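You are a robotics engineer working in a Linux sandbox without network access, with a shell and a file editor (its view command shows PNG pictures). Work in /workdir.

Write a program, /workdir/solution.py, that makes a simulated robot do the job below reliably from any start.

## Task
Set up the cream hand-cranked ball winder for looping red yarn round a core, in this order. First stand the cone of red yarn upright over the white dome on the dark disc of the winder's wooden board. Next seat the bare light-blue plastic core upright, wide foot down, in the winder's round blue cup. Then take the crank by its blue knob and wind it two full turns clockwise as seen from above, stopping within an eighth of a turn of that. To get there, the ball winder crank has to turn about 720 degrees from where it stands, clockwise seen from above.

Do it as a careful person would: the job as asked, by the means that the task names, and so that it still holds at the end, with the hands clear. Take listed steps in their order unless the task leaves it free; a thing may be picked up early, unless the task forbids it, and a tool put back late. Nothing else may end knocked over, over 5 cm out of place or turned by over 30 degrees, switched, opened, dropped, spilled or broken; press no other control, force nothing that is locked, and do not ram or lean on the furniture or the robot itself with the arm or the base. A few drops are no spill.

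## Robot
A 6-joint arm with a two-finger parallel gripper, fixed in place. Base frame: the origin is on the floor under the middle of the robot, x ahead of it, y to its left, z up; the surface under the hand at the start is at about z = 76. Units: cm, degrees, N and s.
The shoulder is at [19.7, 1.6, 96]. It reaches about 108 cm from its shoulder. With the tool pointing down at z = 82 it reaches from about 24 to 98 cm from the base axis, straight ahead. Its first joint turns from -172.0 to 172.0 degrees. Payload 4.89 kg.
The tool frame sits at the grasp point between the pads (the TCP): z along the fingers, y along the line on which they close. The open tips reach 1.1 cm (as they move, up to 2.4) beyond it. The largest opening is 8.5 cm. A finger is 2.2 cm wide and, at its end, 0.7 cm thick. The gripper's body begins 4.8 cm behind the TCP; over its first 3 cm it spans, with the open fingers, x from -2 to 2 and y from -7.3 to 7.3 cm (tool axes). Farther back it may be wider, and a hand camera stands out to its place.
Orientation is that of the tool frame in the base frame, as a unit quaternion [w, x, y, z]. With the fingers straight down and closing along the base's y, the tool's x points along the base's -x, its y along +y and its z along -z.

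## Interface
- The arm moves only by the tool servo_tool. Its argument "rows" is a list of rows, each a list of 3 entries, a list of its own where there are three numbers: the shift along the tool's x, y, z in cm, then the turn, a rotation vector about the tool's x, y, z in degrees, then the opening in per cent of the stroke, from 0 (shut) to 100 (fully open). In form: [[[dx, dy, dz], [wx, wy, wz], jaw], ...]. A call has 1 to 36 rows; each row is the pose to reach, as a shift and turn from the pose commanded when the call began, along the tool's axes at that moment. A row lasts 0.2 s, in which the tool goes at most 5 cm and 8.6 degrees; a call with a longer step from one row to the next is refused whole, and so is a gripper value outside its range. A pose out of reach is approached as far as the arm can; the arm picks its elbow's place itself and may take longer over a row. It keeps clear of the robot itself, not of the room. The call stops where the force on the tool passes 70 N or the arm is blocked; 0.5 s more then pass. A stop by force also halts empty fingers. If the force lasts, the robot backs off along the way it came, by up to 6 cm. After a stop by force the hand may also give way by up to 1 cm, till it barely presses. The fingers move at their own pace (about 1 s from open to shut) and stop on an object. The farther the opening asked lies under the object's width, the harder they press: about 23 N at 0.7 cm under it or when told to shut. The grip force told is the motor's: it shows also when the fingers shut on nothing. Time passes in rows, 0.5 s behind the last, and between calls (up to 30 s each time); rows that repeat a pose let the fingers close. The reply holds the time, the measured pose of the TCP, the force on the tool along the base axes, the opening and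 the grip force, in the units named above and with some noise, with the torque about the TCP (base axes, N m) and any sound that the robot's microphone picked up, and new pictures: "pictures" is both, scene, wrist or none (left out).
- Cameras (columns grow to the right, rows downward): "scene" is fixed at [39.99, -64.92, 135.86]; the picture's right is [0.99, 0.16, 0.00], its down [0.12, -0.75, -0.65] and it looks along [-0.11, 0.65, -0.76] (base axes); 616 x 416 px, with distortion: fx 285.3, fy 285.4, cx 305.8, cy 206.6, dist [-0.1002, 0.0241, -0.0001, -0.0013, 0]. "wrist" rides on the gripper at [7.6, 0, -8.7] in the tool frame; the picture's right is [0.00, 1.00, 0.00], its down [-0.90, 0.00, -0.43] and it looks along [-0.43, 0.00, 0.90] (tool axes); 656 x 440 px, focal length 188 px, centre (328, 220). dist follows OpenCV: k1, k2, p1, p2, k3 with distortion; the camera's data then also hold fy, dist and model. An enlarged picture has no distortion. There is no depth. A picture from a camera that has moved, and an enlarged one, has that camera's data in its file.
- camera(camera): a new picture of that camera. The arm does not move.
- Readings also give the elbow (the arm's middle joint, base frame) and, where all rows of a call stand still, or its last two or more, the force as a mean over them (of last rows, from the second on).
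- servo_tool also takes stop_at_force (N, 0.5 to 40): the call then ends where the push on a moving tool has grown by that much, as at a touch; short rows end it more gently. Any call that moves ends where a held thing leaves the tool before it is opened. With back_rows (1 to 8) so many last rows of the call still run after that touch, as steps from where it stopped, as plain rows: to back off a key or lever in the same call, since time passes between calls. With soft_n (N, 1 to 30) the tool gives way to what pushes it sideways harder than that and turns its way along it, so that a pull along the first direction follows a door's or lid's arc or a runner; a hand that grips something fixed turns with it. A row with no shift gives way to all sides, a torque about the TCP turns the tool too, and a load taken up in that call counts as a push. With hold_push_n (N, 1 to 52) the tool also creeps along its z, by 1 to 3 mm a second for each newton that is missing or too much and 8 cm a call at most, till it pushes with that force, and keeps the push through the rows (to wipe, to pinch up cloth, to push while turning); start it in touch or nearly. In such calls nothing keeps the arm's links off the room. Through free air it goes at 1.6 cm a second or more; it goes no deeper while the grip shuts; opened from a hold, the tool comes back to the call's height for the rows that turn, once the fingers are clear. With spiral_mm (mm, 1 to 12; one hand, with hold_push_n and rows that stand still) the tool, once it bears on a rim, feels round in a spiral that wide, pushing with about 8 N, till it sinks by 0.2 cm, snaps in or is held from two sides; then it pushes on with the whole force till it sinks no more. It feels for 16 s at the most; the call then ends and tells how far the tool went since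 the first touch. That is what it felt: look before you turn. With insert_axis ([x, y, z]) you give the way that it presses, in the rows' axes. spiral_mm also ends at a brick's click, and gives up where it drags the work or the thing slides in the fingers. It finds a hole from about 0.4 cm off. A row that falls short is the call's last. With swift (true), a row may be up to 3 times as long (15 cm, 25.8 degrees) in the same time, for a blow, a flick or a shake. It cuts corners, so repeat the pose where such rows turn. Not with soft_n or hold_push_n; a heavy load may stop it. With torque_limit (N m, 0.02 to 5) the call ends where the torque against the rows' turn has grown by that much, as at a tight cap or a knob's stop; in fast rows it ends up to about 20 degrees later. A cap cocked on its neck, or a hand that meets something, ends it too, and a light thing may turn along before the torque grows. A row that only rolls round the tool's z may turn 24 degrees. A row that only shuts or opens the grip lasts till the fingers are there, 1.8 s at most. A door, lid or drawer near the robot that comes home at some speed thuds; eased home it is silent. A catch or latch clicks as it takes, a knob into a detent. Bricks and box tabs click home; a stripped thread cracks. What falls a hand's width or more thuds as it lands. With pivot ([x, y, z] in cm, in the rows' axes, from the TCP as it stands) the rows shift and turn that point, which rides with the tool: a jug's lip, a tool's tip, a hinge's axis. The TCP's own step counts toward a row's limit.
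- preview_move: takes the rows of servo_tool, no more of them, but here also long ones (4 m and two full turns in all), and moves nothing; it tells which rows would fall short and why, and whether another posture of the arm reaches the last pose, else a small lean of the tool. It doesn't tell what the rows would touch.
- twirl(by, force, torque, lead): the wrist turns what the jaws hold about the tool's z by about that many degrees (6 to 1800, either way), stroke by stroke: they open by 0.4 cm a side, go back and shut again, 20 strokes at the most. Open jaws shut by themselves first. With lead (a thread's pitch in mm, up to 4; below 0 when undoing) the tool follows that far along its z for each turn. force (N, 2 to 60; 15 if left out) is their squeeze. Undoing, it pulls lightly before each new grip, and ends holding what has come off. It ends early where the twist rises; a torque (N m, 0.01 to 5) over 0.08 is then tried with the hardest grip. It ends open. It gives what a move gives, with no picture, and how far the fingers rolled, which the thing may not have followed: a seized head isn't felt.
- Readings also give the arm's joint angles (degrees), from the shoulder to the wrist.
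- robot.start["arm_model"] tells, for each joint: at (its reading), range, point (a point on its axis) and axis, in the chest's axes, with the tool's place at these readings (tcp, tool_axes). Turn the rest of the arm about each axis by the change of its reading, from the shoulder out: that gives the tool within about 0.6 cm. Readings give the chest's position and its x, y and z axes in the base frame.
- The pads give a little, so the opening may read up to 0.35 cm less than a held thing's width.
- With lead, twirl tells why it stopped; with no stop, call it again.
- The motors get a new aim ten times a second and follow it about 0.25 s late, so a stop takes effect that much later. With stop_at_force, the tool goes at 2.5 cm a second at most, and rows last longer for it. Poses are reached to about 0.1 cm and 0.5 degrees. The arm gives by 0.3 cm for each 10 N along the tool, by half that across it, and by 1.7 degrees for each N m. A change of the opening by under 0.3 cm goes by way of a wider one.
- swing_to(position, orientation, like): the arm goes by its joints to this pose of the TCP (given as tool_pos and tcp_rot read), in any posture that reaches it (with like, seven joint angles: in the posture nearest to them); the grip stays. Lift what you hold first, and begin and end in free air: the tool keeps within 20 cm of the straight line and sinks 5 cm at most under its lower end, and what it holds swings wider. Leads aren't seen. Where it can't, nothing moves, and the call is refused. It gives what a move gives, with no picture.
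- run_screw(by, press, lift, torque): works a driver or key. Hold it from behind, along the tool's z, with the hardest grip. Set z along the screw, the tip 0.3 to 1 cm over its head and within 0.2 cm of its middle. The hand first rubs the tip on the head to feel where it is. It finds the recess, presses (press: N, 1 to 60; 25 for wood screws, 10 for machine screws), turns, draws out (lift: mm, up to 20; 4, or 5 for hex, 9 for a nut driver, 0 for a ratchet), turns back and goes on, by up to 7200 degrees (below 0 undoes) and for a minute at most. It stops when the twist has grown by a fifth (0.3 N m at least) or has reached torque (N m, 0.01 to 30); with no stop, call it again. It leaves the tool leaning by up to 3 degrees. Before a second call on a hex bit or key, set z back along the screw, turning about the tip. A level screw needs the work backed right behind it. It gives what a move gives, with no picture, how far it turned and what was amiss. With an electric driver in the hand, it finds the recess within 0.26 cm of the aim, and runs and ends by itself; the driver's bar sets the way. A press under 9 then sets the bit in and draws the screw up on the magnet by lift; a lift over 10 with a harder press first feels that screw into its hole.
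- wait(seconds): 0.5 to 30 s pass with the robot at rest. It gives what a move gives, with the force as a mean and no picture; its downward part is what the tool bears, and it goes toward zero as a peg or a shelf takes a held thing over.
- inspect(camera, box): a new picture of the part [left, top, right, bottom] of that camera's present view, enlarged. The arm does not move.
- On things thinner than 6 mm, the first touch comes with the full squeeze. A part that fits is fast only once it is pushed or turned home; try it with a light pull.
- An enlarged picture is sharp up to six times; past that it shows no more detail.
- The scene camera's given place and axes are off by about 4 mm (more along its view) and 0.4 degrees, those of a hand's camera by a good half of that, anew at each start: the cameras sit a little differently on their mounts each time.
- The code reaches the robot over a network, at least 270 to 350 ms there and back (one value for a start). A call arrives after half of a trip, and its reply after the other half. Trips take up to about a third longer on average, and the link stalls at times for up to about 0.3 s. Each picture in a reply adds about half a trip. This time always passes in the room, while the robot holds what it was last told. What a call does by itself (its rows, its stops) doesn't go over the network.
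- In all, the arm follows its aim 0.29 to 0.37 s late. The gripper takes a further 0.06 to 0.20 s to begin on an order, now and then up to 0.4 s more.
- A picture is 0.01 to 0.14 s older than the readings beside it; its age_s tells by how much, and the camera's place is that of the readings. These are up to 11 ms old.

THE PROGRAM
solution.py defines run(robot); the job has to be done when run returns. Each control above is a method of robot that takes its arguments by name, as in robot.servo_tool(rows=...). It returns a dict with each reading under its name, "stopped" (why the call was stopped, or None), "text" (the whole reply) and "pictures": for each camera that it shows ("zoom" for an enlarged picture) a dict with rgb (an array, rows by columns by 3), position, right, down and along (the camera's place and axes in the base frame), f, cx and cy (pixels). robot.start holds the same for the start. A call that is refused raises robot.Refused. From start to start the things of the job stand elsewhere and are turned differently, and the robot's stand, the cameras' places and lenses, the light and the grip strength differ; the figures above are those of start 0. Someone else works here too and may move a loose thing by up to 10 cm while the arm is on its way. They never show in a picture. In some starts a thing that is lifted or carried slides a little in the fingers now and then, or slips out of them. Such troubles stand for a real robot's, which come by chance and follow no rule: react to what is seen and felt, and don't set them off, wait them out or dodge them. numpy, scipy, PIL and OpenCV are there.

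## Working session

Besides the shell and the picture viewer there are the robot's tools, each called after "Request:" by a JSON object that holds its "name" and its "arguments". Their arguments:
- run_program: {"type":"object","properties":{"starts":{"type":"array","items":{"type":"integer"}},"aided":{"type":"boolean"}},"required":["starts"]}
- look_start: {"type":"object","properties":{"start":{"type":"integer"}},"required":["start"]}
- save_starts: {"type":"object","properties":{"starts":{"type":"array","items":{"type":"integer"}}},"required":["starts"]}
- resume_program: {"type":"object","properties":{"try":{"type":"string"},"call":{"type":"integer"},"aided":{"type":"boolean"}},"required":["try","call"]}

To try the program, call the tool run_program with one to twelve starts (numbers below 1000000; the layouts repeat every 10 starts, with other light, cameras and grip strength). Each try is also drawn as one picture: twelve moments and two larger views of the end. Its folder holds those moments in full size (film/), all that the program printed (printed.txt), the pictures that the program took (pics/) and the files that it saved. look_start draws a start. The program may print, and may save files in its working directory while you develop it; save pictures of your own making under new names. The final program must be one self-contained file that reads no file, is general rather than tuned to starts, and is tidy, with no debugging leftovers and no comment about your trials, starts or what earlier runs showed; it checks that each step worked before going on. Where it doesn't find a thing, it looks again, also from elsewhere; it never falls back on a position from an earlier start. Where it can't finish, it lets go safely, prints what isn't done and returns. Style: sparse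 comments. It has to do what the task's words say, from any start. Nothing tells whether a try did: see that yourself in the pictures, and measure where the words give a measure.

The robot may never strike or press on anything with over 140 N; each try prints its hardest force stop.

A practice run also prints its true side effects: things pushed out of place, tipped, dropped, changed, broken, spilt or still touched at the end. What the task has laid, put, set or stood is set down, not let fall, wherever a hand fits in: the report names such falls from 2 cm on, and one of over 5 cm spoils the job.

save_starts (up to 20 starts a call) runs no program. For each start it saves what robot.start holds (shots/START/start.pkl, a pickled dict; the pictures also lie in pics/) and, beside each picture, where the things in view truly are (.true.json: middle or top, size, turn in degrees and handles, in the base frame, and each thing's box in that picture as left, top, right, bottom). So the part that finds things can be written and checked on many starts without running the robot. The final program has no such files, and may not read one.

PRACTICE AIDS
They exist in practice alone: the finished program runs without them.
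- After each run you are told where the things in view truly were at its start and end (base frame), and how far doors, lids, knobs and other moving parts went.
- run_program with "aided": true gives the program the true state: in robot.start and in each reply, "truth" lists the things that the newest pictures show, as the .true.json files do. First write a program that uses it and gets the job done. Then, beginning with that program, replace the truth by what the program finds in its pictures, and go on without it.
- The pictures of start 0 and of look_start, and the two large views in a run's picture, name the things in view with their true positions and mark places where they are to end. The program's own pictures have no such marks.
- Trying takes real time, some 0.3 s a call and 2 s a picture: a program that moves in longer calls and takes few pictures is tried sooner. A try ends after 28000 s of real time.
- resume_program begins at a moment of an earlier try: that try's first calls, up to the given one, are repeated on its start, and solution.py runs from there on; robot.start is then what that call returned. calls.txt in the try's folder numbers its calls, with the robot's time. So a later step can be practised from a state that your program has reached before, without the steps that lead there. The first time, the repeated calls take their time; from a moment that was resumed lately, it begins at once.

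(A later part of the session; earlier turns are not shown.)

Request:
{"name": "run_program", "arguments": {"starts": [31,38,39,2,6,17], "aided": true}}

```text
start 31: the program ran to its end; ended at 539 s after 195 calls; force stops 0; side effects: none; picture: runs/015_start31/film.png
truly, at the start (base frame, cm): small yarn cone middle [36.1, -77.2, 84.7], turned 2.0 degrees; ball winder cone seat top [57.5, -49.0, 77.8], turned 180.0 degrees; ball winder core middle [83.9, -24.4, 80.7], turned 117.0 degrees; ball winder chuck top [45.2, -51.0, 81.4], turned 180.0 degrees; ball winder crank middle [38.0, -36.0, 82.3], turned to 0.0 degrees (shut 0.0, open 360.0); ball winder chuck middle [45.2, -51.0, 81.1], turned to 0.0 degrees (shut 0.0, open 360.0); ball winder guide arm middle [34.0, -54.0, 86.8], turned to 0.0 degrees (shut 0.0, open 75.0)
truly, at the end (base frame, cm): small yarn cone middle [57.3, -49.2, 86.5], turned 27.0 degrees; ball winder cone seat top [57.5, -49.0, 77.8], turned 180.0 degrees; ball winder core middle [45.1, -51.1, 86.1], turned 15.0 degrees; ball winder chuck top [45.2, -51.0, 81.4], turned 180.0 degrees; ball winder crank middle [38.0, -36.0, 82.3], turned to 721.0 degrees (shut 0.0, open 360.0); ball winder guide arm middle [34.0, -54.0, 86.8], turned to 0.0 degrees (shut 0.0, open 75.0); ball winder chuck middle [45.2, -51.0, 81.1], turned to 2883.8 degrees (shut 0.0, open 360.0); small yarn cone middle [55.0, -60.7, 84.8], turned 180.0 degrees
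truly, parts that move: ball winder crank turns from 0 (shut) to 360 (open) degrees: 0 at the start, -0.7 to 721 on the way, 721 at the end; ball winder chuck turns from 0 (shut) to 360 (open) degrees: 0 at the start, -2.7 to 2883.8 on the way, 2883.8 at the end; ball winder guide arm turns from 0 (shut) to 75 (open) degrees: 0 at the start, 0 to 0 on the way, 0 at the end; spool winder run key slides from 0 (shut) to 2 (open) mm: -0 at the start, -0 to -0 on the way, -0 at the end; spool winder guide arm turns from 0 (shut) to 75 (open) degrees: 0 at the start, 0 to 0 on the way, 0 at the end; counter zero key slides from 0 (shut) to 2 (open) mm: -0 at the start, -0 to -0 on the way, -0 at the end; spool winder chuck turns from 0 (shut) to 360 (open) degrees: -0 at the start, -0 to -0 on the way, -0 at the end
Trying again: the red cone slipped out.
Trying again: the core slipped out.
Done: the crank has turned 720 degrees.

start 38: the program ran to its end; ended at 443 s after 156 calls; force stops 0; side effects: none; picture: runs/015_start38/film.png
truly, at the start (base frame, cm): small yarn cone middle [45.5, -34.7, 84.7], turned -133.0 degrees; ball winder cone seat top [69.6, -25.8, 77.8], turned 135.0 degrees; ball winder core middle [94.0, -43.0, 80.7], turned -100.0 degrees; ball winder chuck top [59.5, -18.5, 81.4], turned 135.0 degrees; ball winder crank middle [65.1, -2.8, 82.3], turned to 0.0 degrees (shut 0.0, open 360.0); ball winder guide arm middle [49.5, -12.7, 86.8], turned to 0.0 degrees (shut 0.0, open 75.0); ball winder chuck middle [59.5, -18.5, 81.1], turned to 0.0 degrees (shut 0.0, open 360.0)
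truly, at the end (base frame, cm): small yarn cone middle [69.6, -25.9, 86.5], turned -122.0 degrees; ball winder core middle [59.6, -18.6, 86.1], turned -53.0 degrees; ball winder chuck top [59.5, -18.5, 81.4], turned 135.0 degrees; ball winder crank middle [65.1, -2.8, 82.3], turned to 720.1 degrees (shut 0.0, open 360.0); ball winder guide arm middle [49.5, -12.7, 86.8], turned to 0.0 degrees (shut 0.0, open 75.0); ball winder chuck middle [59.5, -18.5, 81.1], turned to 2880.5 degrees (shut 0.0, open 360.0); small yarn cone middle [57.3, -38.9, 84.7], turned 135.0 degrees
truly, parts that move: ball winder crank turns from 0 (shut) to 360 (open) degrees: 0 at the start, -0.2 to 720.1 on the way, 720.1 at the end; ball winder guide arm turns from 0 (shut) to 75 (open) degrees: 0 at the start, 0 to 0 on the way, 0 at the end; ball winder chuck turns from 0 (shut) to 360 (open) degrees: 0 at the start, -0.8 to 2880.6 on the way, 2880.5 at the end; spool winder guide arm turns from 0 (shut) to 75 (open) degrees: 0 at the start, 0 to 0 on the way, 0 at the end; spool winder run key slides from 0 (shut) to 2 (open) mm: -0 at the start, -0 to -0 on the way, -0 at the end; counter zero key slides from 0 (shut) to 2 (open) mm: -0 at the start, -0 to -0 on the way, -0 at the end; spool winder chuck turns from 0 (shut) to 360 (open) degrees: -0 at the start, -0 to -0 on the way, -0 at the end
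Trying again: the red cone slipped out.
Trying again: the core slipped out.
Done: the crank has turned 719 degrees.

start 39: the program ran to its end; ended at 464 s after 163 calls; force stops 0; side effects: none; picture: runs/015_start39/film.png
truly, at the start (base frame, cm): small yarn cone middle [31.3, -31.9, 84.7], turned -145.0 degrees; ball winder cone seat top [69.7, -25.8, 77.8], turned 135.0 degrees; ball winder core middle [92.8, -32.5, 80.7], turned -120.0 degrees; ball winder chuck top [59.5, -18.5, 81.4], turned 135.0 degrees; ball winder crank middle [65.1, -2.8, 82.3], turned to 0.0 degrees (shut 0.0, open 360.0)
truly, at the end (base frame, cm): small yarn cone middle [69.7, -26.0, 86.5], turned -20.0 degrees; ball winder core middle [59.5, -18.6, 86.1], turned -150.0 degrees; ball winder chuck top [59.5, -18.5, 81.4], turned 135.0 degrees; ball winder crank middle [65.1, -2.8, 82.3], turned to 720.2 degrees (shut 0.0, open 360.0); ball winder guide arm middle [49.5, -12.7, 86.8], turned to 0.0 degrees (shut 0.0, open 75.0); ball winder chuck middle [59.5, -18.5, 81.1], turned to 2880.8 degrees (shut 0.0, open 360.0); small yarn cone middle [52.9, -34.6, 84.7], turned 136.0 degrees
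truly, parts that move: ball winder crank turns from 0 (shut) to 360 (open) degrees: 0 at the start, -0.9 to 720.2 on the way, 720.2 at the end; ball winder guide arm turns from 0 (shut) to 75 (open) degrees: 0 at the start, 0 to 0 on the way, 0 at the end; ball winder chuck turns from 0 (shut) to 360 (open) degrees: 0 at the start, -3.8 to 2880.8 on the way, 2880.8 at the end; spool winder guide arm turns from 0 (shut) to 75 (open) degrees: 0 at the start, 0 to 0 on the way, 0 at the end; spool winder run key slides from 0 (shut) to 2 (open) mm: -0 at the start, -0 to -0 on the way, -0 at the end; counter zero key slides from 0 (shut) to 2 (open) mm: -0 at the start, -0 to -0 on the way, -0 at the end; spool winder chuck turns from 0 (shut) to 360 (open) degrees: -0 at the start, -0 to -0 on the way, -0 at the end
Trying again: the red cone slipped out.
Trying again: the core slipped out.
Done: the crank has turned 720 degrees.

start 2: the program ran to its end; ended at 619 s after 221 calls; force stops 0; side effects: none; picture: runs/015_start2/film.png
truly, at the start (base frame, cm): small yarn cone middle [37.3, -25.3, 84.7], turned -176.0 degrees; ball winder cone seat top [66.1, -22.3, 77.8], turned 135.0 degrees; ball winder core middle [84.3, -24.0, 80.7], turned 128.0 degrees; ball winder chuck top [56.0, -15.0, 81.4], turned 135.0 degrees; ball winder crank middle [61.5, 0.7, 82.3], turned to 0.0 degrees (shut 0.0, open 360.0); ball winder guide arm middle [45.9, -9.2, 86.8], turned to 0.0 degrees (shut 0.0, open 75.0)
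truly, at the end (base frame, cm): small yarn cone middle [65.9, -22.3, 86.5], turned -123.0 degrees; ball winder cone seat top [66.1, -22.3, 77.8], turned 135.0 degrees; ball winder core middle [55.8, -14.9, 86.1], turned -57.0 degrees; ball winder chuck top [56.0, -15.0, 81.4], turned 135.0 degrees; ball winder crank middle [61.5, 0.7, 82.3], turned to 719.8 degrees (shut 0.0, open 360.0); ball winder guide arm middle [45.9, -9.2, 86.8], turned to 0.0 degrees (shut 0.0, open 75.0); ball winder chuck middle [56.0, -15.0, 81.1], turned to 2879.2 degrees (shut 0.0, open 360.0); small yarn cone middle [49.3, -30.9, 84.7], turned 134.0 degrees; spool winder guide arm middle [54.4, -52.3, 89.0], turned to 0.2 degrees (shut 0.0, open 75.0)
truly, parts that move: ball winder crank turns from 0 (shut) to 360 (open) degrees: 0 at the start, -0.4 to 719.8 on the way, 719.8 at the end; ball winder guide arm turns from 0 (shut) to 75 (open) degrees: 0 at the start, 0 to 0 on the way, 0 at the end; ball winder chuck turns from 0 (shut) to 360 (open) degrees: 0 at the start, -1.8 to 2879.2 on the way, 2879.2 at the end; spool winder guide arm turns from 0 (shut) to 75 (open) degrees: 0 at the start, 0 to 0.2 on the way, 0.2 at the end; spool winder run key slides from 0 (shut) to 2 (open) mm: -0 at the start, -0 to -0 on the way, -0 at the end; counter zero key slides from 0 (shut) to 2 (open) mm: -0 at the start, -0 to -0 on the way, -0 at the end; spool winder chuck turns from 0 (shut) to 360 (open) degrees: -0 at the start, -0 to -0 on the way, 0 at the end; desk lamp switch slides from 0 (shut) to 2 (open) mm: -0 at the start, -0 to -0 on the way, -0 at the end
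Trying again: the red cone slipped out.
Trying again: the red cone needs another grip.
Trying again: the core slipped out.
Done: the crank has turned 719 degrees.

start 6: the program ran to its end; ended at 537 s after 203 calls; force stops 0; side effects: none; picture: runs/015_start6/film.png
truly, at the start (base frame, cm): small yarn cone middle [40.2, -30.9, 84.7], turned 57.0 degrees; ball winder cone seat top [69.6, -25.8, 77.8], turned 135.0 degrees; ball winder core middle [90.0, -14.9, 80.7], turned -67.0 degrees; ball winder chuck top [59.5, -18.5, 81.4], turned 135.0 degrees; ball winder crank middle [65.1, -2.8, 82.3], turned to 0.0 degrees (shut 0.0, open 360.0); spool winder guide arm middle [58.0, -55.9, 89.0], turned to 0.0 degrees (shut 0.0, open 75.0); small yarn cone middle [52.9, -34.5, 84.7], turned 135.0 degrees; spool winder cord middle [32.1, -59.7, 76.6]; desk lamp plug middle [20.5, -64.1, 82.8], turned 135.0 degrees; spool winder chuck middle [63.6, -65.1, 83.5], turned to -0.0 degrees (shut 0.0, open 360.0); spool winder run key middle [68.6, -54.4, 82.4], slid to -0.0 (shut 0.0, open 0.2); spool winder plug middle [13.7, -57.3, 82.8], turned 135.0 degrees; desk lamp cord middle [29.0, -67.2, 76.7]; desk lamp middle [53.0, -85.5, 98.8], turned 45.0 degrees; counter zero key middle [73.2, -59.0, 82.4], slid to -0.0 (shut 0.0, open 0.2); ball winder guide arm middle [49.5, -12.7, 86.8], turned to 0.0 degrees (shut 0.0, open 75.0)
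truly, at the end (base frame, cm): small yarn cone middle [69.5, -25.8, 86.5], turned 144.0 degrees; ball winder cone seat top [69.6, -25.8, 77.8], turned 135.0 degrees; ball winder core middle [59.4, -18.6, 86.1], turned -73.0 degrees; ball winder chuck top [59.5, -18.5, 81.4], turned 135.0 degrees; ball winder crank middle [65.0, -2.8, 82.3], turned to 719.4 degrees (shut 0.0, open 360.0); ball winder guide arm middle [49.5, -12.7, 86.8], turned to 0.0 degrees (shut 0.0, open 75.0); ball winder chuck middle [59.5, -18.5, 81.1], turned to 2877.6 degrees (shut 0.0, open 360.0); small yarn cone middle [52.9, -34.6, 84.7], turned 134.0 degrees; spool winder guide arm middle [58.0, -55.9, 89.0], turned to 0.0 degrees (shut 0.0, open 75.0)
truly, parts that move: ball winder crank turns from 0 (shut) to 360 (open) degrees: 0 at the start, 0 to 719.4 on the way, 719.4 at the end; spool winder guide arm turns from 0 (shut) to 75 (open) degrees: 0 at the start, 0 to 0 on the way, 0 at the end; spool winder chuck turns from 0 (shut) to 360 (open) degrees: -0 at the start, -0 to -0 on the way, -0 at the end; spool winder run key slides from 0 (shut) to 2 (open) mm: -0 at the start, -0 to -0 on the way, -0 at the end; counter zero key slides from 0 (shut) to 2 (open) mm: -0 at the start, -0 to -0 on the way, -0 at the end; ball winder guide arm turns from 0 (shut) to 75 (open) degrees: 0 at the start, 0 to 0 on the way, 0 at the end; ball winder chuck turns from 0 (shut) to 360 (open) degrees: 0 at the start, 0 to 2877.6 on the way, 2877.6 at the end; desk lamp switch slides from 0 (shut) to 2 (open) mm: -0 at the start, -0 to -0 on the way, -0 at the end
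Trying again: the red cone slipped out.
Trying again: the core slipped out.
Done: the crank has turned 719 degrees.

start 17: the program ran to its end; ended at 1232 s after 489 calls; force stops 0; side effects: spool winder was pushed out of place; picture: runs/015_start17/film.png
truly, at the start (base frame, cm): small yarn cone middle [39.2, -33.0, 84.7], turned -58.0 degrees; ball winder cone seat top [69.6, -25.8, 77.8], turned 135.0 degrees; ball winder core middle [93.3, -30.5, 80.7], turned 93.0 degrees; ball winder chuck top [59.5, -18.5, 81.4], turned 135.0 degrees; ball winder crank middle [65.1, -2.8, 82.3], turned to 0.0 degrees (shut 0.0, open 360.0); ball winder guide arm middle [49.5, -12.7, 86.8], turned to 0.0 degrees (shut 0.0, open 75.0)
truly, at the end (base frame, cm): small yarn cone middle [69.4, -25.6, 86.5], turned 108.0 degrees; ball winder core middle [59.4, -18.5, 86.1], turned 173.0 degrees; ball winder chuck top [59.5, -18.5, 81.4], turned 135.0 degrees; ball winder crank middle [65.0, -2.8, 82.3], turned to 718.9 degrees (shut 0.0, open 360.0); ball winder guide arm middle [49.5, -12.7, 86.8], turned to 0.0 degrees (shut 0.0, open 75.0); ball winder chuck middle [59.5, -18.5, 81.1], turned to 2875.5 degrees (shut 0.0, open 360.0); small yarn cone middle [58.1, -39.6, 84.7], turned -99.0 degrees; spool winder guide arm middle [52.4, -54.0, 89.0], turned to 0.0 degrees (shut 0.0, open 75.0)
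truly, parts that move: ball winder crank turns from 0 (shut) to 360 (open) degrees: 0 at the start, -0.1 to 718.9 on the way, 718.9 at the end; ball winder guide arm turns from 0 (shut) to 75 (open) degrees: 0 at the start, 0 to 0 on the way, 0 at the end; ball winder chuck turns from 0 (shut) to 360 (open) degrees: 0 at the start, -0.4 to 2875.5 on the way, 2875.5 at the end; spool winder guide arm turns from 0 (shut) to 75 (open) degrees: 0 at the start, 0 to 0.2 on the way, 0 at the end; spool winder run key slides from 0 (shut) to 2 (open) mm: -0 at the start, -0 to -0 on the way, -0 at the end; counter zero key slides from 0 (shut) to 2 (open) mm: -0 at the start, -0 to -0 on the way, -0 at the end; spool winder chuck turns from 0 (shut) to 360 (open) degrees: -0 at the start, -0 to 2.4 on the way, 2.4 at the end; desk lamp switch slides from 0 (shut) to 2 (open) mm: -0 at the start, -0 to -0 on the way, -0 at the end
Trying again: the red cone slipped out.
Trying again: the red cone needs another grip.
Trying again: the core slipped out.
Trying again: the blue cone is not standing in its seat.
Trying again: the blue cone is not standing in its seat.
Trying again: the blue cone is not standing in its seat.
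Trying again: the blue cone is not standing in its seat.
Trying again: the blue cone is not standing in its seat.
Done: the crank has turned 719 degrees.
```

```bash
cd /workdir; grep -v '^  route\|^look_at\|^setting\|^crank\|^stroke' runs/015_start17/log.txt | sed 's/stopped in row \([0-9]*\).*got/row \1/; s/ cpu.*//' | sed -n '8,75p' | cut -c1-165
```

```text
hold [39.4, -33.2, 89.3] az=60 lean=0
recheck call 18 red cone c=[39.2, -33.3, 84.7] tilt=0.0 ERR=[-0.02, -0.25, 0.03] truetilt=0 [0.98, 0.98, 0.97]
recheck call 23 red cone c=[39.2, -33.2, 84.7] tilt=0.0 ERR=[0.03, -0.16, 0.03] truetilt=0 [0.92, 0.92, 0.73, 0.68]
picked call 24 gap 6.9 31.0 held [0.02, 0.0, 13.41] [0.001, -0.0, -1.0]
load call 27 [-0.09, 0.0, 13.67] [0.03, -0.0, -1.0] red cone c=[39.2, -33.1, 86.9] tilt=1.7 ERR=[0.02, -0.0, -0.23] truetilt=0 [0.92, 0.92, 0.73, 0.68] gap 6.9
load call 30 [-6.9, -0.0, 16.93] [0.349, 0.0, -0.937] red cone c=[61.2, -33.0, 87.4] tilt=18.7 ERR=[1.49, -2.38, -0.04] truetilt=12 [0.92, 0.92, 0.73, 0.68] gap 6.23
INJECT red cone carry 2 row 3 of 6 foot [61.2, -31.8, 81.0]
PRINT Trying again: the red cone slipped out.
locate red cone [17] None False [0.55, 0.55, 0.49, 0.47] [0.92, 0.92, 0.73, 0.68]
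locate red cone [17, 18] red cone c=[60.5, -38.7, 79.9] tilt=93.6 ERR=[33.19, 7.44, 0.35] truetilt=94 False [0.78] [0.78, 0.68]
locate red cone [17, 18, 19] red cone c=[60.4, -38.8, 79.6] tilt=93.1 ERR=[33.15, 7.28, 0.05] truetilt=94 True [0.83] [0.83, 0.83, 0.83, 0.49]
hold [61.0, -44.2, 79.3] az=115 lean=47
recheck call 45 red cone c=[60.4, -38.8, 79.6] tilt=93.1 ERR=[33.15, 7.28, 0.05] truetilt=94 [0.97, 0.97, 0.96, 0.91]
   call 49 t 140.6 row 3 [] [59.96, -47.34, 88.25] [3.8, 2.0, 5.5] gap 8.54
hold [61.0, -44.2, 79.3] az=103 lean=47
recheck call 52 red cone c=[51.8, -38.4, 79.6] tilt=92.0 ERR=[24.52, 7.73, 0.07] truetilt=94 [0.99, 0.99, 0.97, 0.01]
hold [51.4, -36.2, 79.6] az=99 lean=15
recheck call 54 red cone c=[51.8, -38.4, 79.6] tilt=92.0 ERR=[24.52, 7.73, 0.07] truetilt=94 [0.93, 0.93, 0.9, 0.77]
picked call 59 gap 7.44 32.2 held [6.42, 0.0, -0.12] [-1.0, -0.0, 0.03]
load call 62 [6.42, 0.0, -0.12] [-1.0, 0.0, 0.03] red cone c=[51.5, -38.4, 82.0] tilt=92.0 ERR=[24.21, 7.66, 2.5] truetilt=94 [0.93, 0.93, 0.9, 0.77] gap 7.44
PRINT Trying again: the red cone needs another grip.
   call 64 t 174.5 row 12 [] [42.69, -33.29, 79.66] [0.2, 0.0, 0.1] gap 7.44
release call 64 foot [42.71, -26.88, 80.05] F [0.2, 0.0, 0.1] t 174.5
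parked red cone c=[42.7, -35.6, 79.4] tilt=94.1 ERR=[15.38, 10.54, -0.08] truetilt=94
locate red cone [25] None False [0.71, 0.62, 0.55, 0.39] [0.93, 0.93, 0.9, 0.77]
locate red cone [25, 26] red cone c=[42.7, -35.8, 79.6] tilt=93.5 ERR=[15.36, 10.28, 0.11] truetilt=94 True [0.85] [0.85, 0.84, 0.54, 0.42]
locate red cone [25, 26, 27] red cone c=[42.6, -35.7, 79.6] tilt=93.5 ERR=[15.34, 10.35, 0.12] truetilt=94 True [0.89] [0.89, 0.77, 0.43]
hold [42.6, -41.1, 79.3] az=90 lean=49
recheck call 77 red cone c=[42.6, -35.7, 79.6] tilt=93.5 ERR=[15.34, 10.35, 0.12] truetilt=94 [0.97, 0.97, 0.97, 0.97]
picked call 81 gap 6.44 32.2 held [9.74, 0.0, 9.99] [-0.703, -0.0, -0.711]
load call 84 [9.82, 0.0, 10.56] [-0.676, -0.0, -0.737] red cone c=[42.6, -36.5, 82.1] tilt=91.7 ERR=[15.34, 9.55, 2.64] truetilt=94 [0.97, 0.97, 0.97, 0.97] gap 6.44
load call 87 [8.73, -0.0, 11.67] [-0.6, -0.0, -0.8] red cone c=[61.6, -29.6, 91.2] tilt=5.2 ERR=[34.28, 16.54, 11.69] truetilt=94 [0.97, 0.97, 0.97, 0.97] gap 6.44
load call 90 [8.71, -0.0, 11.85] [-0.587, -0.0, -0.81] red cone c=[61.1, -29.0, 91.2] tilt=0.4 ERR=[33.82, 17.11, 11.73] truetilt=94 [0.97, 0.97, 0.97, 0.97] gap 6.4
   call 96 t 259.9 row 15 [] [69.7, -26.04, 92.37] [0.0, -0.4, 0.0] gap 6.44
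release call 96 foot [69.64, -25.92, 77.66] F [0.0, -0.4, 0.0] t 259.9
is_seated True [0.97] red cone c=[69.4, -25.8, 86.6] tilt=0.6 ERR=[0.03, -0.21, 0.13] truetilt=0
locate core [35, 36] core c=[93.4, -30.7, 80.8] tilt=0.0 ERR=[0.12, -0.16, 0.08] truetilt=0 True [0.93] [0.94, 0.72, 0.71, 0.71]
hold [93.4, -30.7, 82.4] az=-180 lean=16
recheck call 105 core c=[93.5, -30.7, 80.8] tilt=0.0 ERR=[0.16, -0.2, 0.08] truetilt=0 [0.97, 0.97, 0.41]
recheck call 110 core c=[93.4, -30.7, 80.8] tilt=0.0 ERR=[0.12, -0.19, 0.08] truetilt=0 [0.98, 0.98, 0.98, 0.96]
picked call 111 gap 3.58 32.3 held [1.8, 0.0, 6.2] [-0.273, 0.0, -0.962]
load call 114 [1.85, -0.0, 6.12] [-0.238, 0.0, -0.971] core c=[92.8, -30.7, 83.2] tilt=2.1 ERR=[-0.21, -0.04, 0.11] truetilt=0 [0.98, 0.98, 0.98, 0.96] gap 3.58
   call 115 t 308.8 stopped in row 20: the held thing left the tool; the commanded pose is now the measured one [] [78.72, -14.49, 89.25] [0.1, -0.2, 1.3] gap 0.0
PRINT Trying again: the core slipped out.
locate core [41] core c=[84.4, -15.6, 80.8] tilt=0.0 ERR=[0.37, -0.16, 0.08] truetilt=0 False [0.62] [0.97, 0.97, 0.96, 0.96]
locate core [41, 42] core c=[84.0, -15.6, 80.8] tilt=0.0 ERR=[0.03, -0.17, 0.08] truetilt=0 True [0.97] [0.96, 0.96, 0.96, 0.96]
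hold [84.0, -15.6, 82.4] az=0 lean=0
recheck call 124 core c=[89.0, -18.1, 80.8] tilt=0.0 ERR=[0.03, -0.13, 0.08] truetilt=0 [0.97, 0.03]
hold [89.0, -18.1, 82.4] az=0 lean=0
recheck call 126 core c=[89.0, -18.1, 80.8] tilt=0.0 ERR=[-0.03, -0.12, 0.08] truetilt=0 [0.97, 0.97, 0.97]
recheck call 130 core c=[89.0, -18.1, 80.8] tilt=0.0 ERR=[-0.04, -0.08, 0.08] truetilt=0 [0.97, 0.97, 0.73, 0.48]
picked call 131 gap 3.56 32.9 held [0.03, -0.0, 6.43] [0.002, 0.0, -1.0]
load call 134 [0.16, 0.0, 6.54] [0.013, -0.0, -1.0] core c=[89.1, -18.1, 83.1] tilt=0.7 ERR=[0.13, 0.04, 0.14] truetilt=1 [0.97, 0.97, 0.73, 0.48] gap 3.52
load call 137 [-0.01, 0.0, 6.6] [0.012, -0.0, -1.0] core c=[66.5, -12.9, 89.3] tilt=0.1 ERR=[0.0, 0.03, 0.1] truetilt=1 [0.97, 0.97, 0.73, 0.48] gap 3.52
   call 142 t 372.3 row 5 [] [59.5, -18.75, 89.45] [0.1, -0.2, 0.8] gap 3.52
load call 146 [-0.02, 0.0, 6.29] [0.064, -0.0, -0.998] core c=[55.3, -26.5, 89.7] tilt=2.9 ERR=[0.2, 0.08, 0.44] truetilt=1 [0.97, 0.97, 0.73, 0.48] gap 3.52
   call 150 t 387.8 row 4 [] [59.18, -18.78, 89.32] [-0.8, 1.6, -0.6] gap 3.52
   call 155 t 394.8 row 4 [] [59.61, -18.79, 89.47] [-0.2, 0.6, 0.7] gap 3.52
   call 158 t 399.0 row 4 [] [59.42, -18.54, 89.35] [-1.4, -0.2, 0.8] gap 3.52
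   call 163 t 406.2 row 5 [] [59.28, -18.37, 89.39] [-0.8, 0.3, -1.0] gap 3.52
   call 167 t 412.6 row 8 [] [58.96, -18.57, 88.32] [0.7, 0.7, -0.9] gap 3.52
release call 167 foot [59.36, -18.49, 82.04] F [0.7, 0.7, -0.9] t 412.6
is_seated True [0.93] core c=[59.5, -18.7, 86.5] tilt=1.7 ERR=[0.09, -0.24, 0.36] truetilt=0
is_seated True [0.93] red cone c=[69.4, -25.8, 86.4] tilt=0.2 ERR=[0.01, -0.18, -0.08] truetilt=0
locate blue cone [52, 53, 54] blue cone c=[27.9, -46.4, 80.0] tilt=95.7 ERR=[-30.82, -6.08, -4.67] truetilt=0 True [0.84] [0.84, 0.41, 0.32]
locate blue cone [52, 53, 54, 55] blue cone c=[27.4, -46.5, 79.7] tilt=94.4 ERR=[-31.34, -6.17, -5.04] truetilt=0 True [0.84] [0.84, 0.5, 0.48, 0.37]
locate blue cone [52, 53, 54, 55] blue cone c=[27.4, -46.5, 79.7] tilt=94.4 ERR=[-31.34, -6.17, -5.04] truetilt=0 True [0.84] [0.84, 0.5, 0.48, 0.37]
locate blue cone [52, 53, 54, 55, 56] blue cone c=[27.3, -46.5, 79.7] tilt=94.9 ERR=[-31.37, -6.21, -5.04] truetilt=0 True [0.86] [0.86, 0.86, 0.86, 0.5]
```

View /workdir/runs/015_start17/film.png

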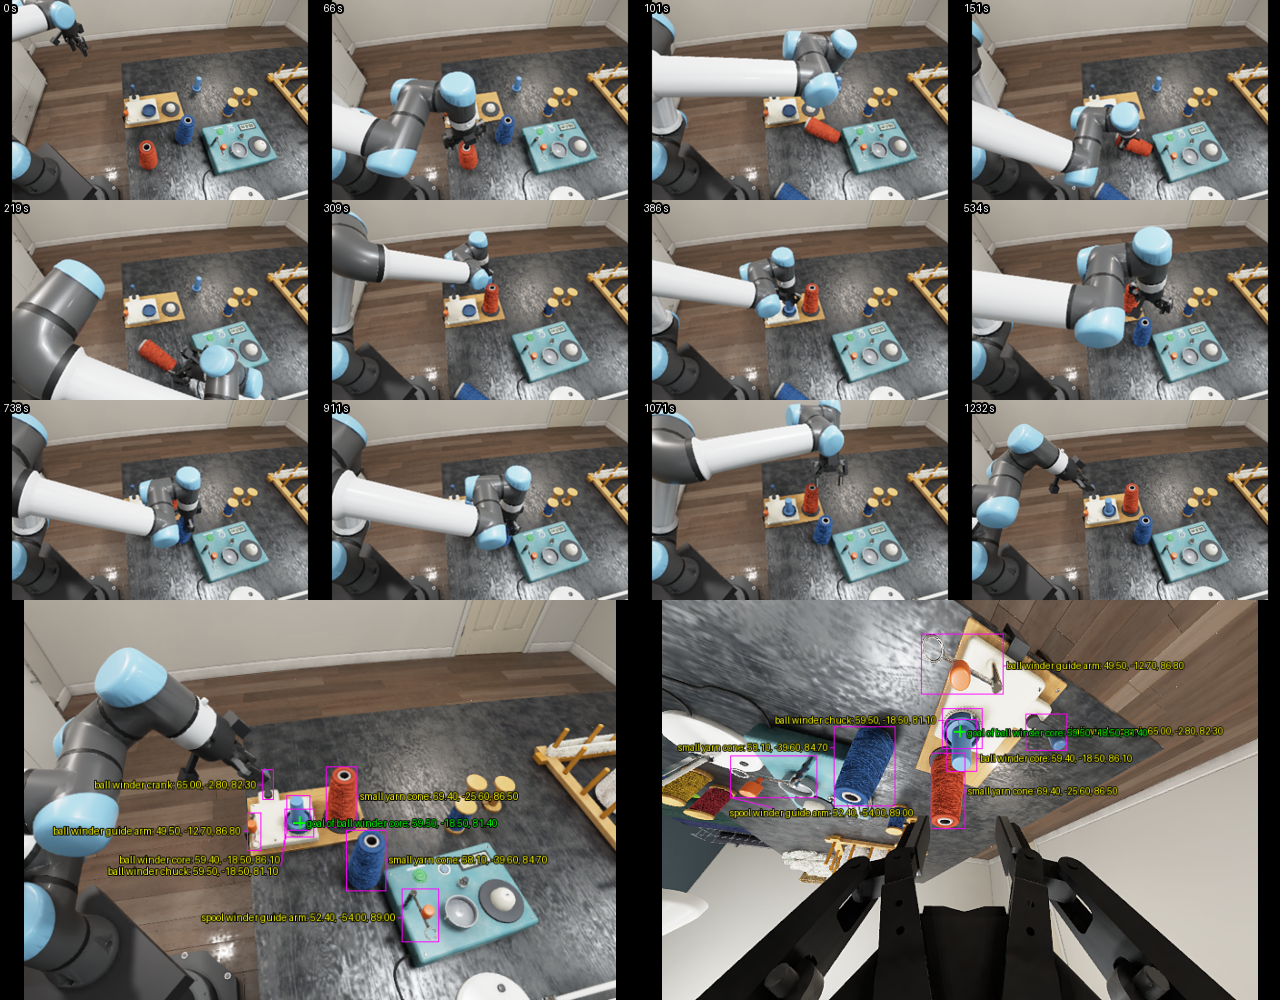

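```bash
cd /workdir; ls; ls dev runs; wc -l dev/main.py; sed -n 1,420p dev/main.py
```

```text
dev
pics
runs
shots
solution.py
start0
dev:
base.py
base2.py
cal1.py
cal2.py
cal3.py
drop.py
ed.py
exp1.py
fake.py
geo.py
main.py
main_v1.py
mont.py
replay.py
sum.py
t1.py
t10.py
t11.py
t12.py
t13.py
t14.py
t2.py
t3.py
t4.py
t5.py
t6.py
t7.py
t8.py
t9.py
truth.py
vis0.py
wrap.py

runs:
002_start0
003_start0
004_start0
004_start1
004_start13
004_start14
004_start15
004_start8
005_start7
007_start7
008_start7
009_start1
009_start13
009_start15
009_start8
010_start0
011_start20
011_start21
011_start22
011_start23
011_start24
011_start25
011_start26
011_start27
011_start28
011_start29
012_start30
012_start31
012_start32
012_start33
012_start34
012_start35
012_start36
012_start37
013_start100
013_start101
014_start30
014_start31
014_start33
014_start35
014_start38
014_start39
015_start17
015_start2
015_start31
015_start38
015_start39
015_start6
1290 dev/main.py
"""Sets up the ball winder: red cone over the dome, core into the cup, two turns of the crank.

Lengths are in cm and angles in degrees. Things are found by fitting their outlines to colour borders.
"""
from contextlib import suppress
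from functools import lru_cache
from typing import NamedTuple

import cv2
import numpy as np
from scipy import ndimage
from scipy.spatial.transform import Rotation

UP = np.array([0.0, 0.0, 1.0])
TABLE = 76.0
WINDING = 720.0
HOVER = 9.0
MARGIN = 2.5
AWKWARD = 45.0
IMPOSSIBLE = 400.0


class Failure(Exception):
    """The step cannot be finished."""


class Setback(Failure):
    """The step can be begun again."""


class Slip(Setback):
    def __init__(self, body):
        super().__init__(f'the {body.shape.name} slipped out')
        self.body = body


# ---------------------------------------------------------------- geometry

def norm(v):
    return np.linalg.norm(v, axis=-1)


def dot(a, b):
    return (a * b).sum(-1)


def unit(v):
    return v / np.maximum(norm(v), 1e-9)[..., None]


def heading(angle):
    a = np.radians(angle)
    return np.stack([np.cos(a), np.sin(a), np.zeros_like(a)], -1)


def wrap(angle):
    return (angle + 180) % 360 - 180


def turn(axis, angle):
    vectors = np.multiply.outer(np.asarray(angle, float), axis)
    matrices = Rotation.from_rotvec(vectors.reshape(-1, 3), degrees=True).as_matrix()
    return matrices.reshape(vectors.shape + (3,))


def corners(xs, ys, zs):
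    return np.stack(np.meshgrid(xs, ys, zs), -1).reshape(-1, 3).astype(float)


def pointing_down(azimuth, lean=0.0):
    """Tool axes with the camera towards the azimuth and the fingers leaning that way."""
    return turn(UP, azimuth) @ turn([0, -1, 0], lean) @ np.diag([1.0, -1.0, -1.0])


class Pose:
    """One pose of the tool, or an array of them."""

    def __init__(self, p, R):
        shape = np.broadcast_shapes(np.shape(p)[:-1], np.shape(R)[:-2])
        self.p = np.broadcast_to(p, shape + (3,))
        self.R = np.broadcast_to(R, shape + (3, 3))
        self.z = self.R[..., 2]
        self.back = unit(UP - self.z)

    def __getitem__(self, index):
        return Pose(self.p[index], self.R[index])

    def shifted(self, shift):
        return Pose(self.p + shift, self.R)

    def backed(self, rise):
        return self.shifted(self.back * (rise / self.back[..., 2])[..., None])

    def place(self, points):
        return self.p[..., None, :] + points @ np.swapaxes(self.R, -1, -2)


# ---------------------------------------------------------------- the things

class Shape(NamedTuple):
    """A round thing. Its coloured parts are convex and given as (height, radius) rings.

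    grips are heights to take it at, the best first; rim is how high its seat's edge or peg stands over the seat.
    """
    name: str
    colour: str
    length: float
    parts: tuple
    grips: tuple = ()
    jaw: float = 100.0
    rim: float = 0.0

    def girth(self, height):
        return 2 * np.interp(height, *zip(*self.parts[-1]))

    @property
    def width(self):
        return self.girth(self.grips[0])

    @property
    def taper(self):
        return self.girth(self.grips[0] - 1) - self.width


YARN = (((1.3, 4.05), (1.75, 4.29), (16.8, 3.1), (17.2, 2.7)),)
RED_CONE = Shape('red cone', 'red', 17.4, YARN, grips=(13.3, 14.1, 11.5, 9.0, 6.5), rim=2.9)
BLUE_CONE = RED_CONE._replace(name='blue cone', colour='blue', rim=0.0)
CORE = Shape('core', 'blue', 9.5, (((0.1, 2.88), (1.02, 2.88)), ((0.9, 1.91), (9.21, 1.6), (9.5, 1.31))),
             grips=(6.4, 7.8, 4.5), jaw=75.0, rim=1.5)
CUP = Shape('cup', 'blue', 1.84, (((0.0, 3.57), (1.84, 3.57)),))
DISC = Shape('disc', 'dark', 0.6, (((0.0, 5.15), (0.6, 5.15)),))
DOME = Shape('dome', 'cream', 2.9, (((0.0, 2.6), (2.9, 1.45)),))
KNOB = Shape('knob', 'blue', 3.1, (((0.0, 1.07), (2.82, 1.15), (3.1, 1.03)),), grips=(2.9,), jaw=60.0)
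CIRCLE = heading(np.arange(48) * 7.5)[:, :2]


class Body(NamedTuple):
    shape: Shape
    foot: np.ndarray
    axis: np.ndarray = UP

    @property
    def centre(self):
        return self.foot + self.axis * self.shape.length / 2

    @property
    def tilt(self):
        return np.degrees(np.arccos(np.clip(self.axis[2], -1, 1)))

    @property
    def bottom(self):
        return np.vstack(self.outline())[:, 2].min() - self.shape.parts[0][0][0] * self.axis[2]

    def outline(self, grow=0.0):
        first = unit(np.cross(self.axis, [0.3, 0.8, 0.52]))
        ring = CIRCLE @ [first, np.cross(self.axis, first)]
        ends = (-grow, grow) if grow else (0.0,)
        return [np.vstack([self.foot + (h + end) * self.axis + (r + grow) * ring for h, r in part for end in ends])
                for part in self.shape.parts]

    def moved(self, shift, rotation=np.eye(3), pivot=0.0):
        return Body(self.shape, rotation @ (self.foot - pivot) + pivot + shift, rotation @ self.axis)

    def in_tool(self, pose):
        return self.moved(-pose.p, pose.R.T, pose.p)

    def in_room(self, pose):
        return self.moved(pose.p, pose.R)

    def distance(self, other):
        return max(norm(self.foot - other.foot), norm(self.centre - other.centre))


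def lying(shape, angles):
    """The thing on its side over the origin, with its top towards each of the angles."""
    wide, narrow = shape.parts[0][1], shape.parts[-1][-2]
    slope = (wide[1] - narrow[1]) / (narrow[0] - wide[0])
    bodies = [Body(shape, -axis * shape.length / 2, axis) for axis in unit(heading(angles) - UP * slope)]
    return [body.moved(-body.bottom * UP) for body in bodies]


class Winder(NamedTuple):
    """Its origin is on the table under the cup, with x along the board towards the disc."""
    origin: np.ndarray
    yaw: float
    crank: float = 0.0

    def at(self, *points):
        return self.origin + np.array(points, float).squeeze() @ turn(UP, self.yaw).T

    def knob_foot(self, crank):
        return self.at((-7.2, 11.5, 6.15)) + 5.0 * heading(crank)

    @property
    def knob(self):
        return Body(KNOB, self.knob_foot(self.crank))

    @property
    def cup(self):
        return Body(CUP, self.at((0, 0, 5.04)))

    @property
    def disc(self):
        return Body(DISC, self.at((12.23, 2.02, 1.2)))

    @property
    def cone_seat(self):
        return self.at((12.23, 2.02, 1.8))

    @property
    def core_seat(self):
        return self.at((0, 0, 5.4))

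    def solids(self):
        board = corners((-13.6, 18.6), (-5.3, 14.4), (0, 1.2))
        case = corners((-12.4, 4.6), (-4.2, 9.8), (0, 4.0))
        hub = corners((-10.0, -4.2), (9.0, 14.0), (0, 5.5))
        guide = corners((-12.5, -9.9), (-9.3, 0.2), (4.0, 15.7))
        round_parts = self.cup, self.disc, Body(DOME, self.cone_seat)
        return [self.at(*box) for box in (board, case, hub, guide)] + [b.outline()[0] for b in round_parts]


# Spots on and beside the winder, by the colour that they show.
WINDER_SPOTS = (
    ('blue', corners((-1.8, 0, 1.8), (-1.8, 0, 1.8), (6.0,))),
    ('cream', np.vstack([corners((-9, -6), (-2, 2, 5, 8), (4.0,)), corners((-3, 0, 3), (7.5,), (4.0,))])),
    ('cream', corners((11.5, 13.0), (1.3, 2.8), (3.8,))),
    ('dark', np.c_[4.1 * CIRCLE[::4] + (12.23, 2.02), np.full(12, 1.8)]),
    ('wood', np.vstack([corners((8, 11, 14, 17), (9.5, 13), (1.2,)), corners((17.5,), (-4, 7), (1.2,))])),
    ('dark', np.vstack([corners((21,), (-3, 2, 7, 12), (0,)), corners((2, 7, 12, 17), (17,), (0,))])),
)


# ---------------------------------------------------------------- seeing

def grown(mask, pixels):
    return cv2.dilate(mask.view(np.uint8), np.ones((2 * pixels + 1,) * 2)).view(bool)


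def despeckled(mask):
    return cv2.morphologyEx(mask.view(np.uint8), cv2.MORPH_OPEN, np.ones((3, 3))).view(bool)


def adjoining(patches, mask):
    """Those of the patches that border on the mask along a good part of their rim."""
    labels, count = ndimage.label(patches)
    rims = ndimage.maximum_filter(labels, 5)[~patches]
    share = np.bincount(rims, mask[~patches], count + 1) / np.maximum(np.bincount(rims, minlength=count + 1), 1)
    return patches & (share > 0.25)[labels]


def balanced(rgb):
    """The picture smoothed and freed of its colour cast, going by its grey parts."""
    image = cv2.GaussianBlur(rgb.astype(np.float32), (0, 0), 0.8)
    pixels = image[::4, ::4].reshape(-1, 3)
    level = pixels.mean(1)
    grey = (np.ptp(pixels, axis=1) < 0.2 * level) & (level > 50) & (level < 190)
    return image / np.median(pixels[grey] / level[grey, None], 0) if grey.sum() > 300 else image


class Shot:
    """A picture with its camera. `mount` corrects the camera's given place and axes."""

    def __init__(self, picture, mount=np.zeros(6), blind=()):
        self.origin = np.array(picture['position'], float)
        self.axes = np.array([picture[key] for key in ('right', 'down', 'along')], float)
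        self.focal = picture['f']
        self.centre = np.array([picture['cx'], picture['cy']]) - 0.5
        self.radial = picture.get('dist', (0, 0))[:2]
        self.mount = mount
        self.size = picture['rgb'].shape[:2]
        r, g, b = cv2.split(balanced(picture['rgb']))
        total = r + g + b + 15
        low, high = np.minimum(np.minimum(r, g), b), np.maximum(np.maximum(r, g), b)
        dark = r < 0.7 * ndimage.maximum_filter(cv2.GaussianBlur(r, (0, 0), 2), int(0.3 * self.focal))
        bluish = b - g > 0.25 * (b - r)
        blue = bluish & (b - r > 0.09 * total)
        # Blue plastic looks pale where it faces the light.
        pale = ~blue & (b > 140) & (b - r > np.where(picture['rgb'][..., 2] > 240, 0.02, 0.04) * total)
        blue |= adjoining(despeckled(pale), blue)
        self.contrast = {'red': r - g, 'blue': b - r, 'dark': -r}
        self.mask = {
            'red': r - g > 0.22 * total,
            'blue': blue,
            'dark': dark,
            'wood': ~dark & (g > 130) & (r - b > 0.04 * total),
            'cream': ~dark & (low > 140) & (high - low < 0.07 * total),
            'vivid': (g - r > 0.04 * total) & (g > 70) | (r - b > np.where(g > 165, 0.08, 0.23) * total),
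        }
        self.faint = {'red': r - g > 0.14 * total, 'blue': bluish & (b - r > 0.045 * total)}
        self.blind = self.cover(blind)
        self.borders, self.regions = {}, {}

    def project(self, points, mount=None):
        mount = self.mount if mount is None else mount
        q = (points - self.origin) @ self.axes.T
        q = q + mount[:3] + np.cross(np.radians(mount[3:]), q)
        flat = q[..., :2] / np.maximum(q[..., 2:], 0.2)
        r2 = np.minimum(dot(flat, flat), 3)[..., None]
        return flat * (1 + self.radial[0] * r2 + self.radial[1] * r2 ** 2) * self.focal + self.centre

    def scale(self, point):
        return self.focal / max((point - self.origin) @ self.axes[2], 2.0)

    def sample(self, image, points, blind=None):
        """The image's values at the points, and which of the points are in view."""
        pixels = np.rint(self.project(points)).astype(int)
        inside = np.clip(pixels, 0, np.array(self.size[::-1]) - 1)
        index = inside[..., 1], inside[..., 0]
        return image[index], (pixels == inside).all(-1) & ~(self.blind if blind is None else blind)[index]

    def hulls(self, parts):
        return [cv2.convexHull(np.rint(self.project(part) * 8).astype(np.int32)) for part in parts]

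    def cover(self, parts):
        image = np.zeros(self.size, np.uint8)
        for hull in self.hulls(parts):
            cv2.fillConvexPoly(image, hull, 1, shift=3)
        return image.view(bool)

    def region(self, colour):
        """The colour's mask without specks and holes."""
        if colour not in self.regions:
            mask = despeckled(self.mask[colour])
            self.regions[colour] = mask if colour == 'dark' else ndimage.binary_fill_holes(mask)
        return self.regions[colour]

    def hidden(self, others):
        """Where the fingers or the other things may be in the way."""
        hidden = self.blind.copy()
        for other in others:
            hidden |= self.cover(other.outline(0.3)) & grown(self.region(other.shape.colour), 2)
        return hidden

    def border(self, colour):
        """Points on the colour's border, to a fraction of a pixel, with their outward normals."""
        if colour not in self.borders:
            mask = self.region(colour).astype(np.uint8)
            contours = cv2.findContours(mask, cv2.RETR_LIST, cv2.CHAIN_APPROX_NONE)[0]
            points = np.vstack([np.zeros((0, 2), int)] + [contour[::2, 0] for contour in contours])
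            points = points[((points > 3) & (points < np.array(self.size[::-1]) - 4)).all(1)]
            slope = np.dstack(np.gradient(cv2.GaussianBlur(mask.astype(np.float32), (0, 0), 2))[::-1])
            normals = -unit(slope[points[:, 1], points[:, 0]])
            steps = np.arange(-4, 4.01, 0.5)
            probes = points[:, None] + normals[:, None] * steps[:, None]
            values = ndimage.map_coordinates(self.contrast[colour], probes.T[::-1], order=1, mode='nearest')
            weight = np.maximum(-np.gradient(values, axis=0), 0) ** 3 + 1e-9
            self.borders[colour] = points + normals * (steps @ weight / weight.sum(0))[:, None], normals
        return self.borders[colour]


class Sight:
    """The border near one body in one shot, to be matched with the body's outline."""

    def __init__(self, shot, body, hidden):
        points, normals = shot.border(body.shape.colour)
        usable = shot.cover(body.outline(3.5)) & ~grown(hidden, 2)
        keep = usable[tuple(np.clip(np.rint(points).astype(int)[:, ::-1], 0, np.array(shot.size) - 1).T)]
        stride = 1 + keep.sum() // 250
        self.shot, self.points, self.normals = shot, points[keep][::stride], normals[keep][::stride]
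        self.scale = shot.scale(body.centre)

    def match(self, parts):
        """For the points that face as the outline does: their distance outside it, its normal and its edge."""
        best, first = None, 0
        for part in parts:
            i = cv2.convexHull(part.astype(np.float32), returnPoints=False)[:, 0]
            j = np.roll(i, -1)
            edge = part[j] - part[i]
            normal = unit(edge[:, ::-1] * (1, -1))
            outside = np.where(norm(edge) > 1e-3, self.points @ normal.T - dot(part[i], normal), -1e9)
            k = outside.argmax(1)
            along = np.clip(dot(self.points - part[i[k]], edge[k]) / (dot(edge[k], edge[k]) + 1e-9), 0, 1)
            rows = np.c_[outside.max(1), normal[k], i[k] + first, j[k] + first, along]
            best = rows if best is None else np.where(rows[:, :1] < best[:, :1], rows, best)
            first += len(part)
        return best[dot(best[:, 1:3], self.normals) > 0.75]

    def support(self, body):
        """How many of the points lie on the body's outline."""
        outside = self.match([self.shot.project(part) for part in body.outline()])[:, 0]
        return np.exp(-(outside / (1 + 0.05 * self.scale)) ** 2).sum()


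def adjust(spread, sights, draw):
    """Robust least squares for the changes, of the expected spread, that lay outlines on borders.

    draw(changes) gives the projected parts for each sight.
    """
    spread = np.array(spread, float)
    x = np.zeros(len(spread))
    for gate in np.maximum(1.75 * spread[:3].max() * 0.77 ** np.arange(11), 0.3):
        normal, gradient = np.diag(spread ** -2), -x / spread ** 2
        nudged = [draw(x + step) for step in 1e-3 * np.eye(len(x))]
        for n, (sight, parts) in enumerate(zip(sights, draw(x))):
            rows = sight.match(parts)
            reach = max(gate * sight.scale, 2.0)
            rows = rows[abs(rows[:, 0]) < reach]
            i, j, along = rows[:, 3].astype(int), rows[:, 4].astype(int), rows[:, 5:]
            motion = 1e3 * (np.array([np.vstack(other[n]) for other in nudged]) - np.vstack(parts))
            slope = dot(motion[:, i] * (1 - along) + motion[:, j] * along, rows[:, 1:3])
            weight = (1 - (rows[:, 0] / reach) ** 2) ** 2 * 40 / max(len(rows), 40) / (0.5 + 0.06 * sight.scale) ** 2
            normal += (slope * weight) @ slope.T
            gradient += (slope * weight) @ rows[:, 0]
        x += np.linalg.solve(normal, gradient)
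    return x


class Evidence:
    """Some shots, less what the fingers and the other known things hide in them."""

    def __init__(self, shots, others=(), enough=0.3):
        self.views = [(shot, shot.hidden(others)) for shot in shots]
        self.enough = enough

    def score(self, body):
        """How well the body's outline covers its colour, from 0 to 1; less where not enough of it shows."""
        inner, outer = body.outline(), body.outline(1.0)
        hits = union = seen = 1e-6
        for shot, hidden in self.views:
```

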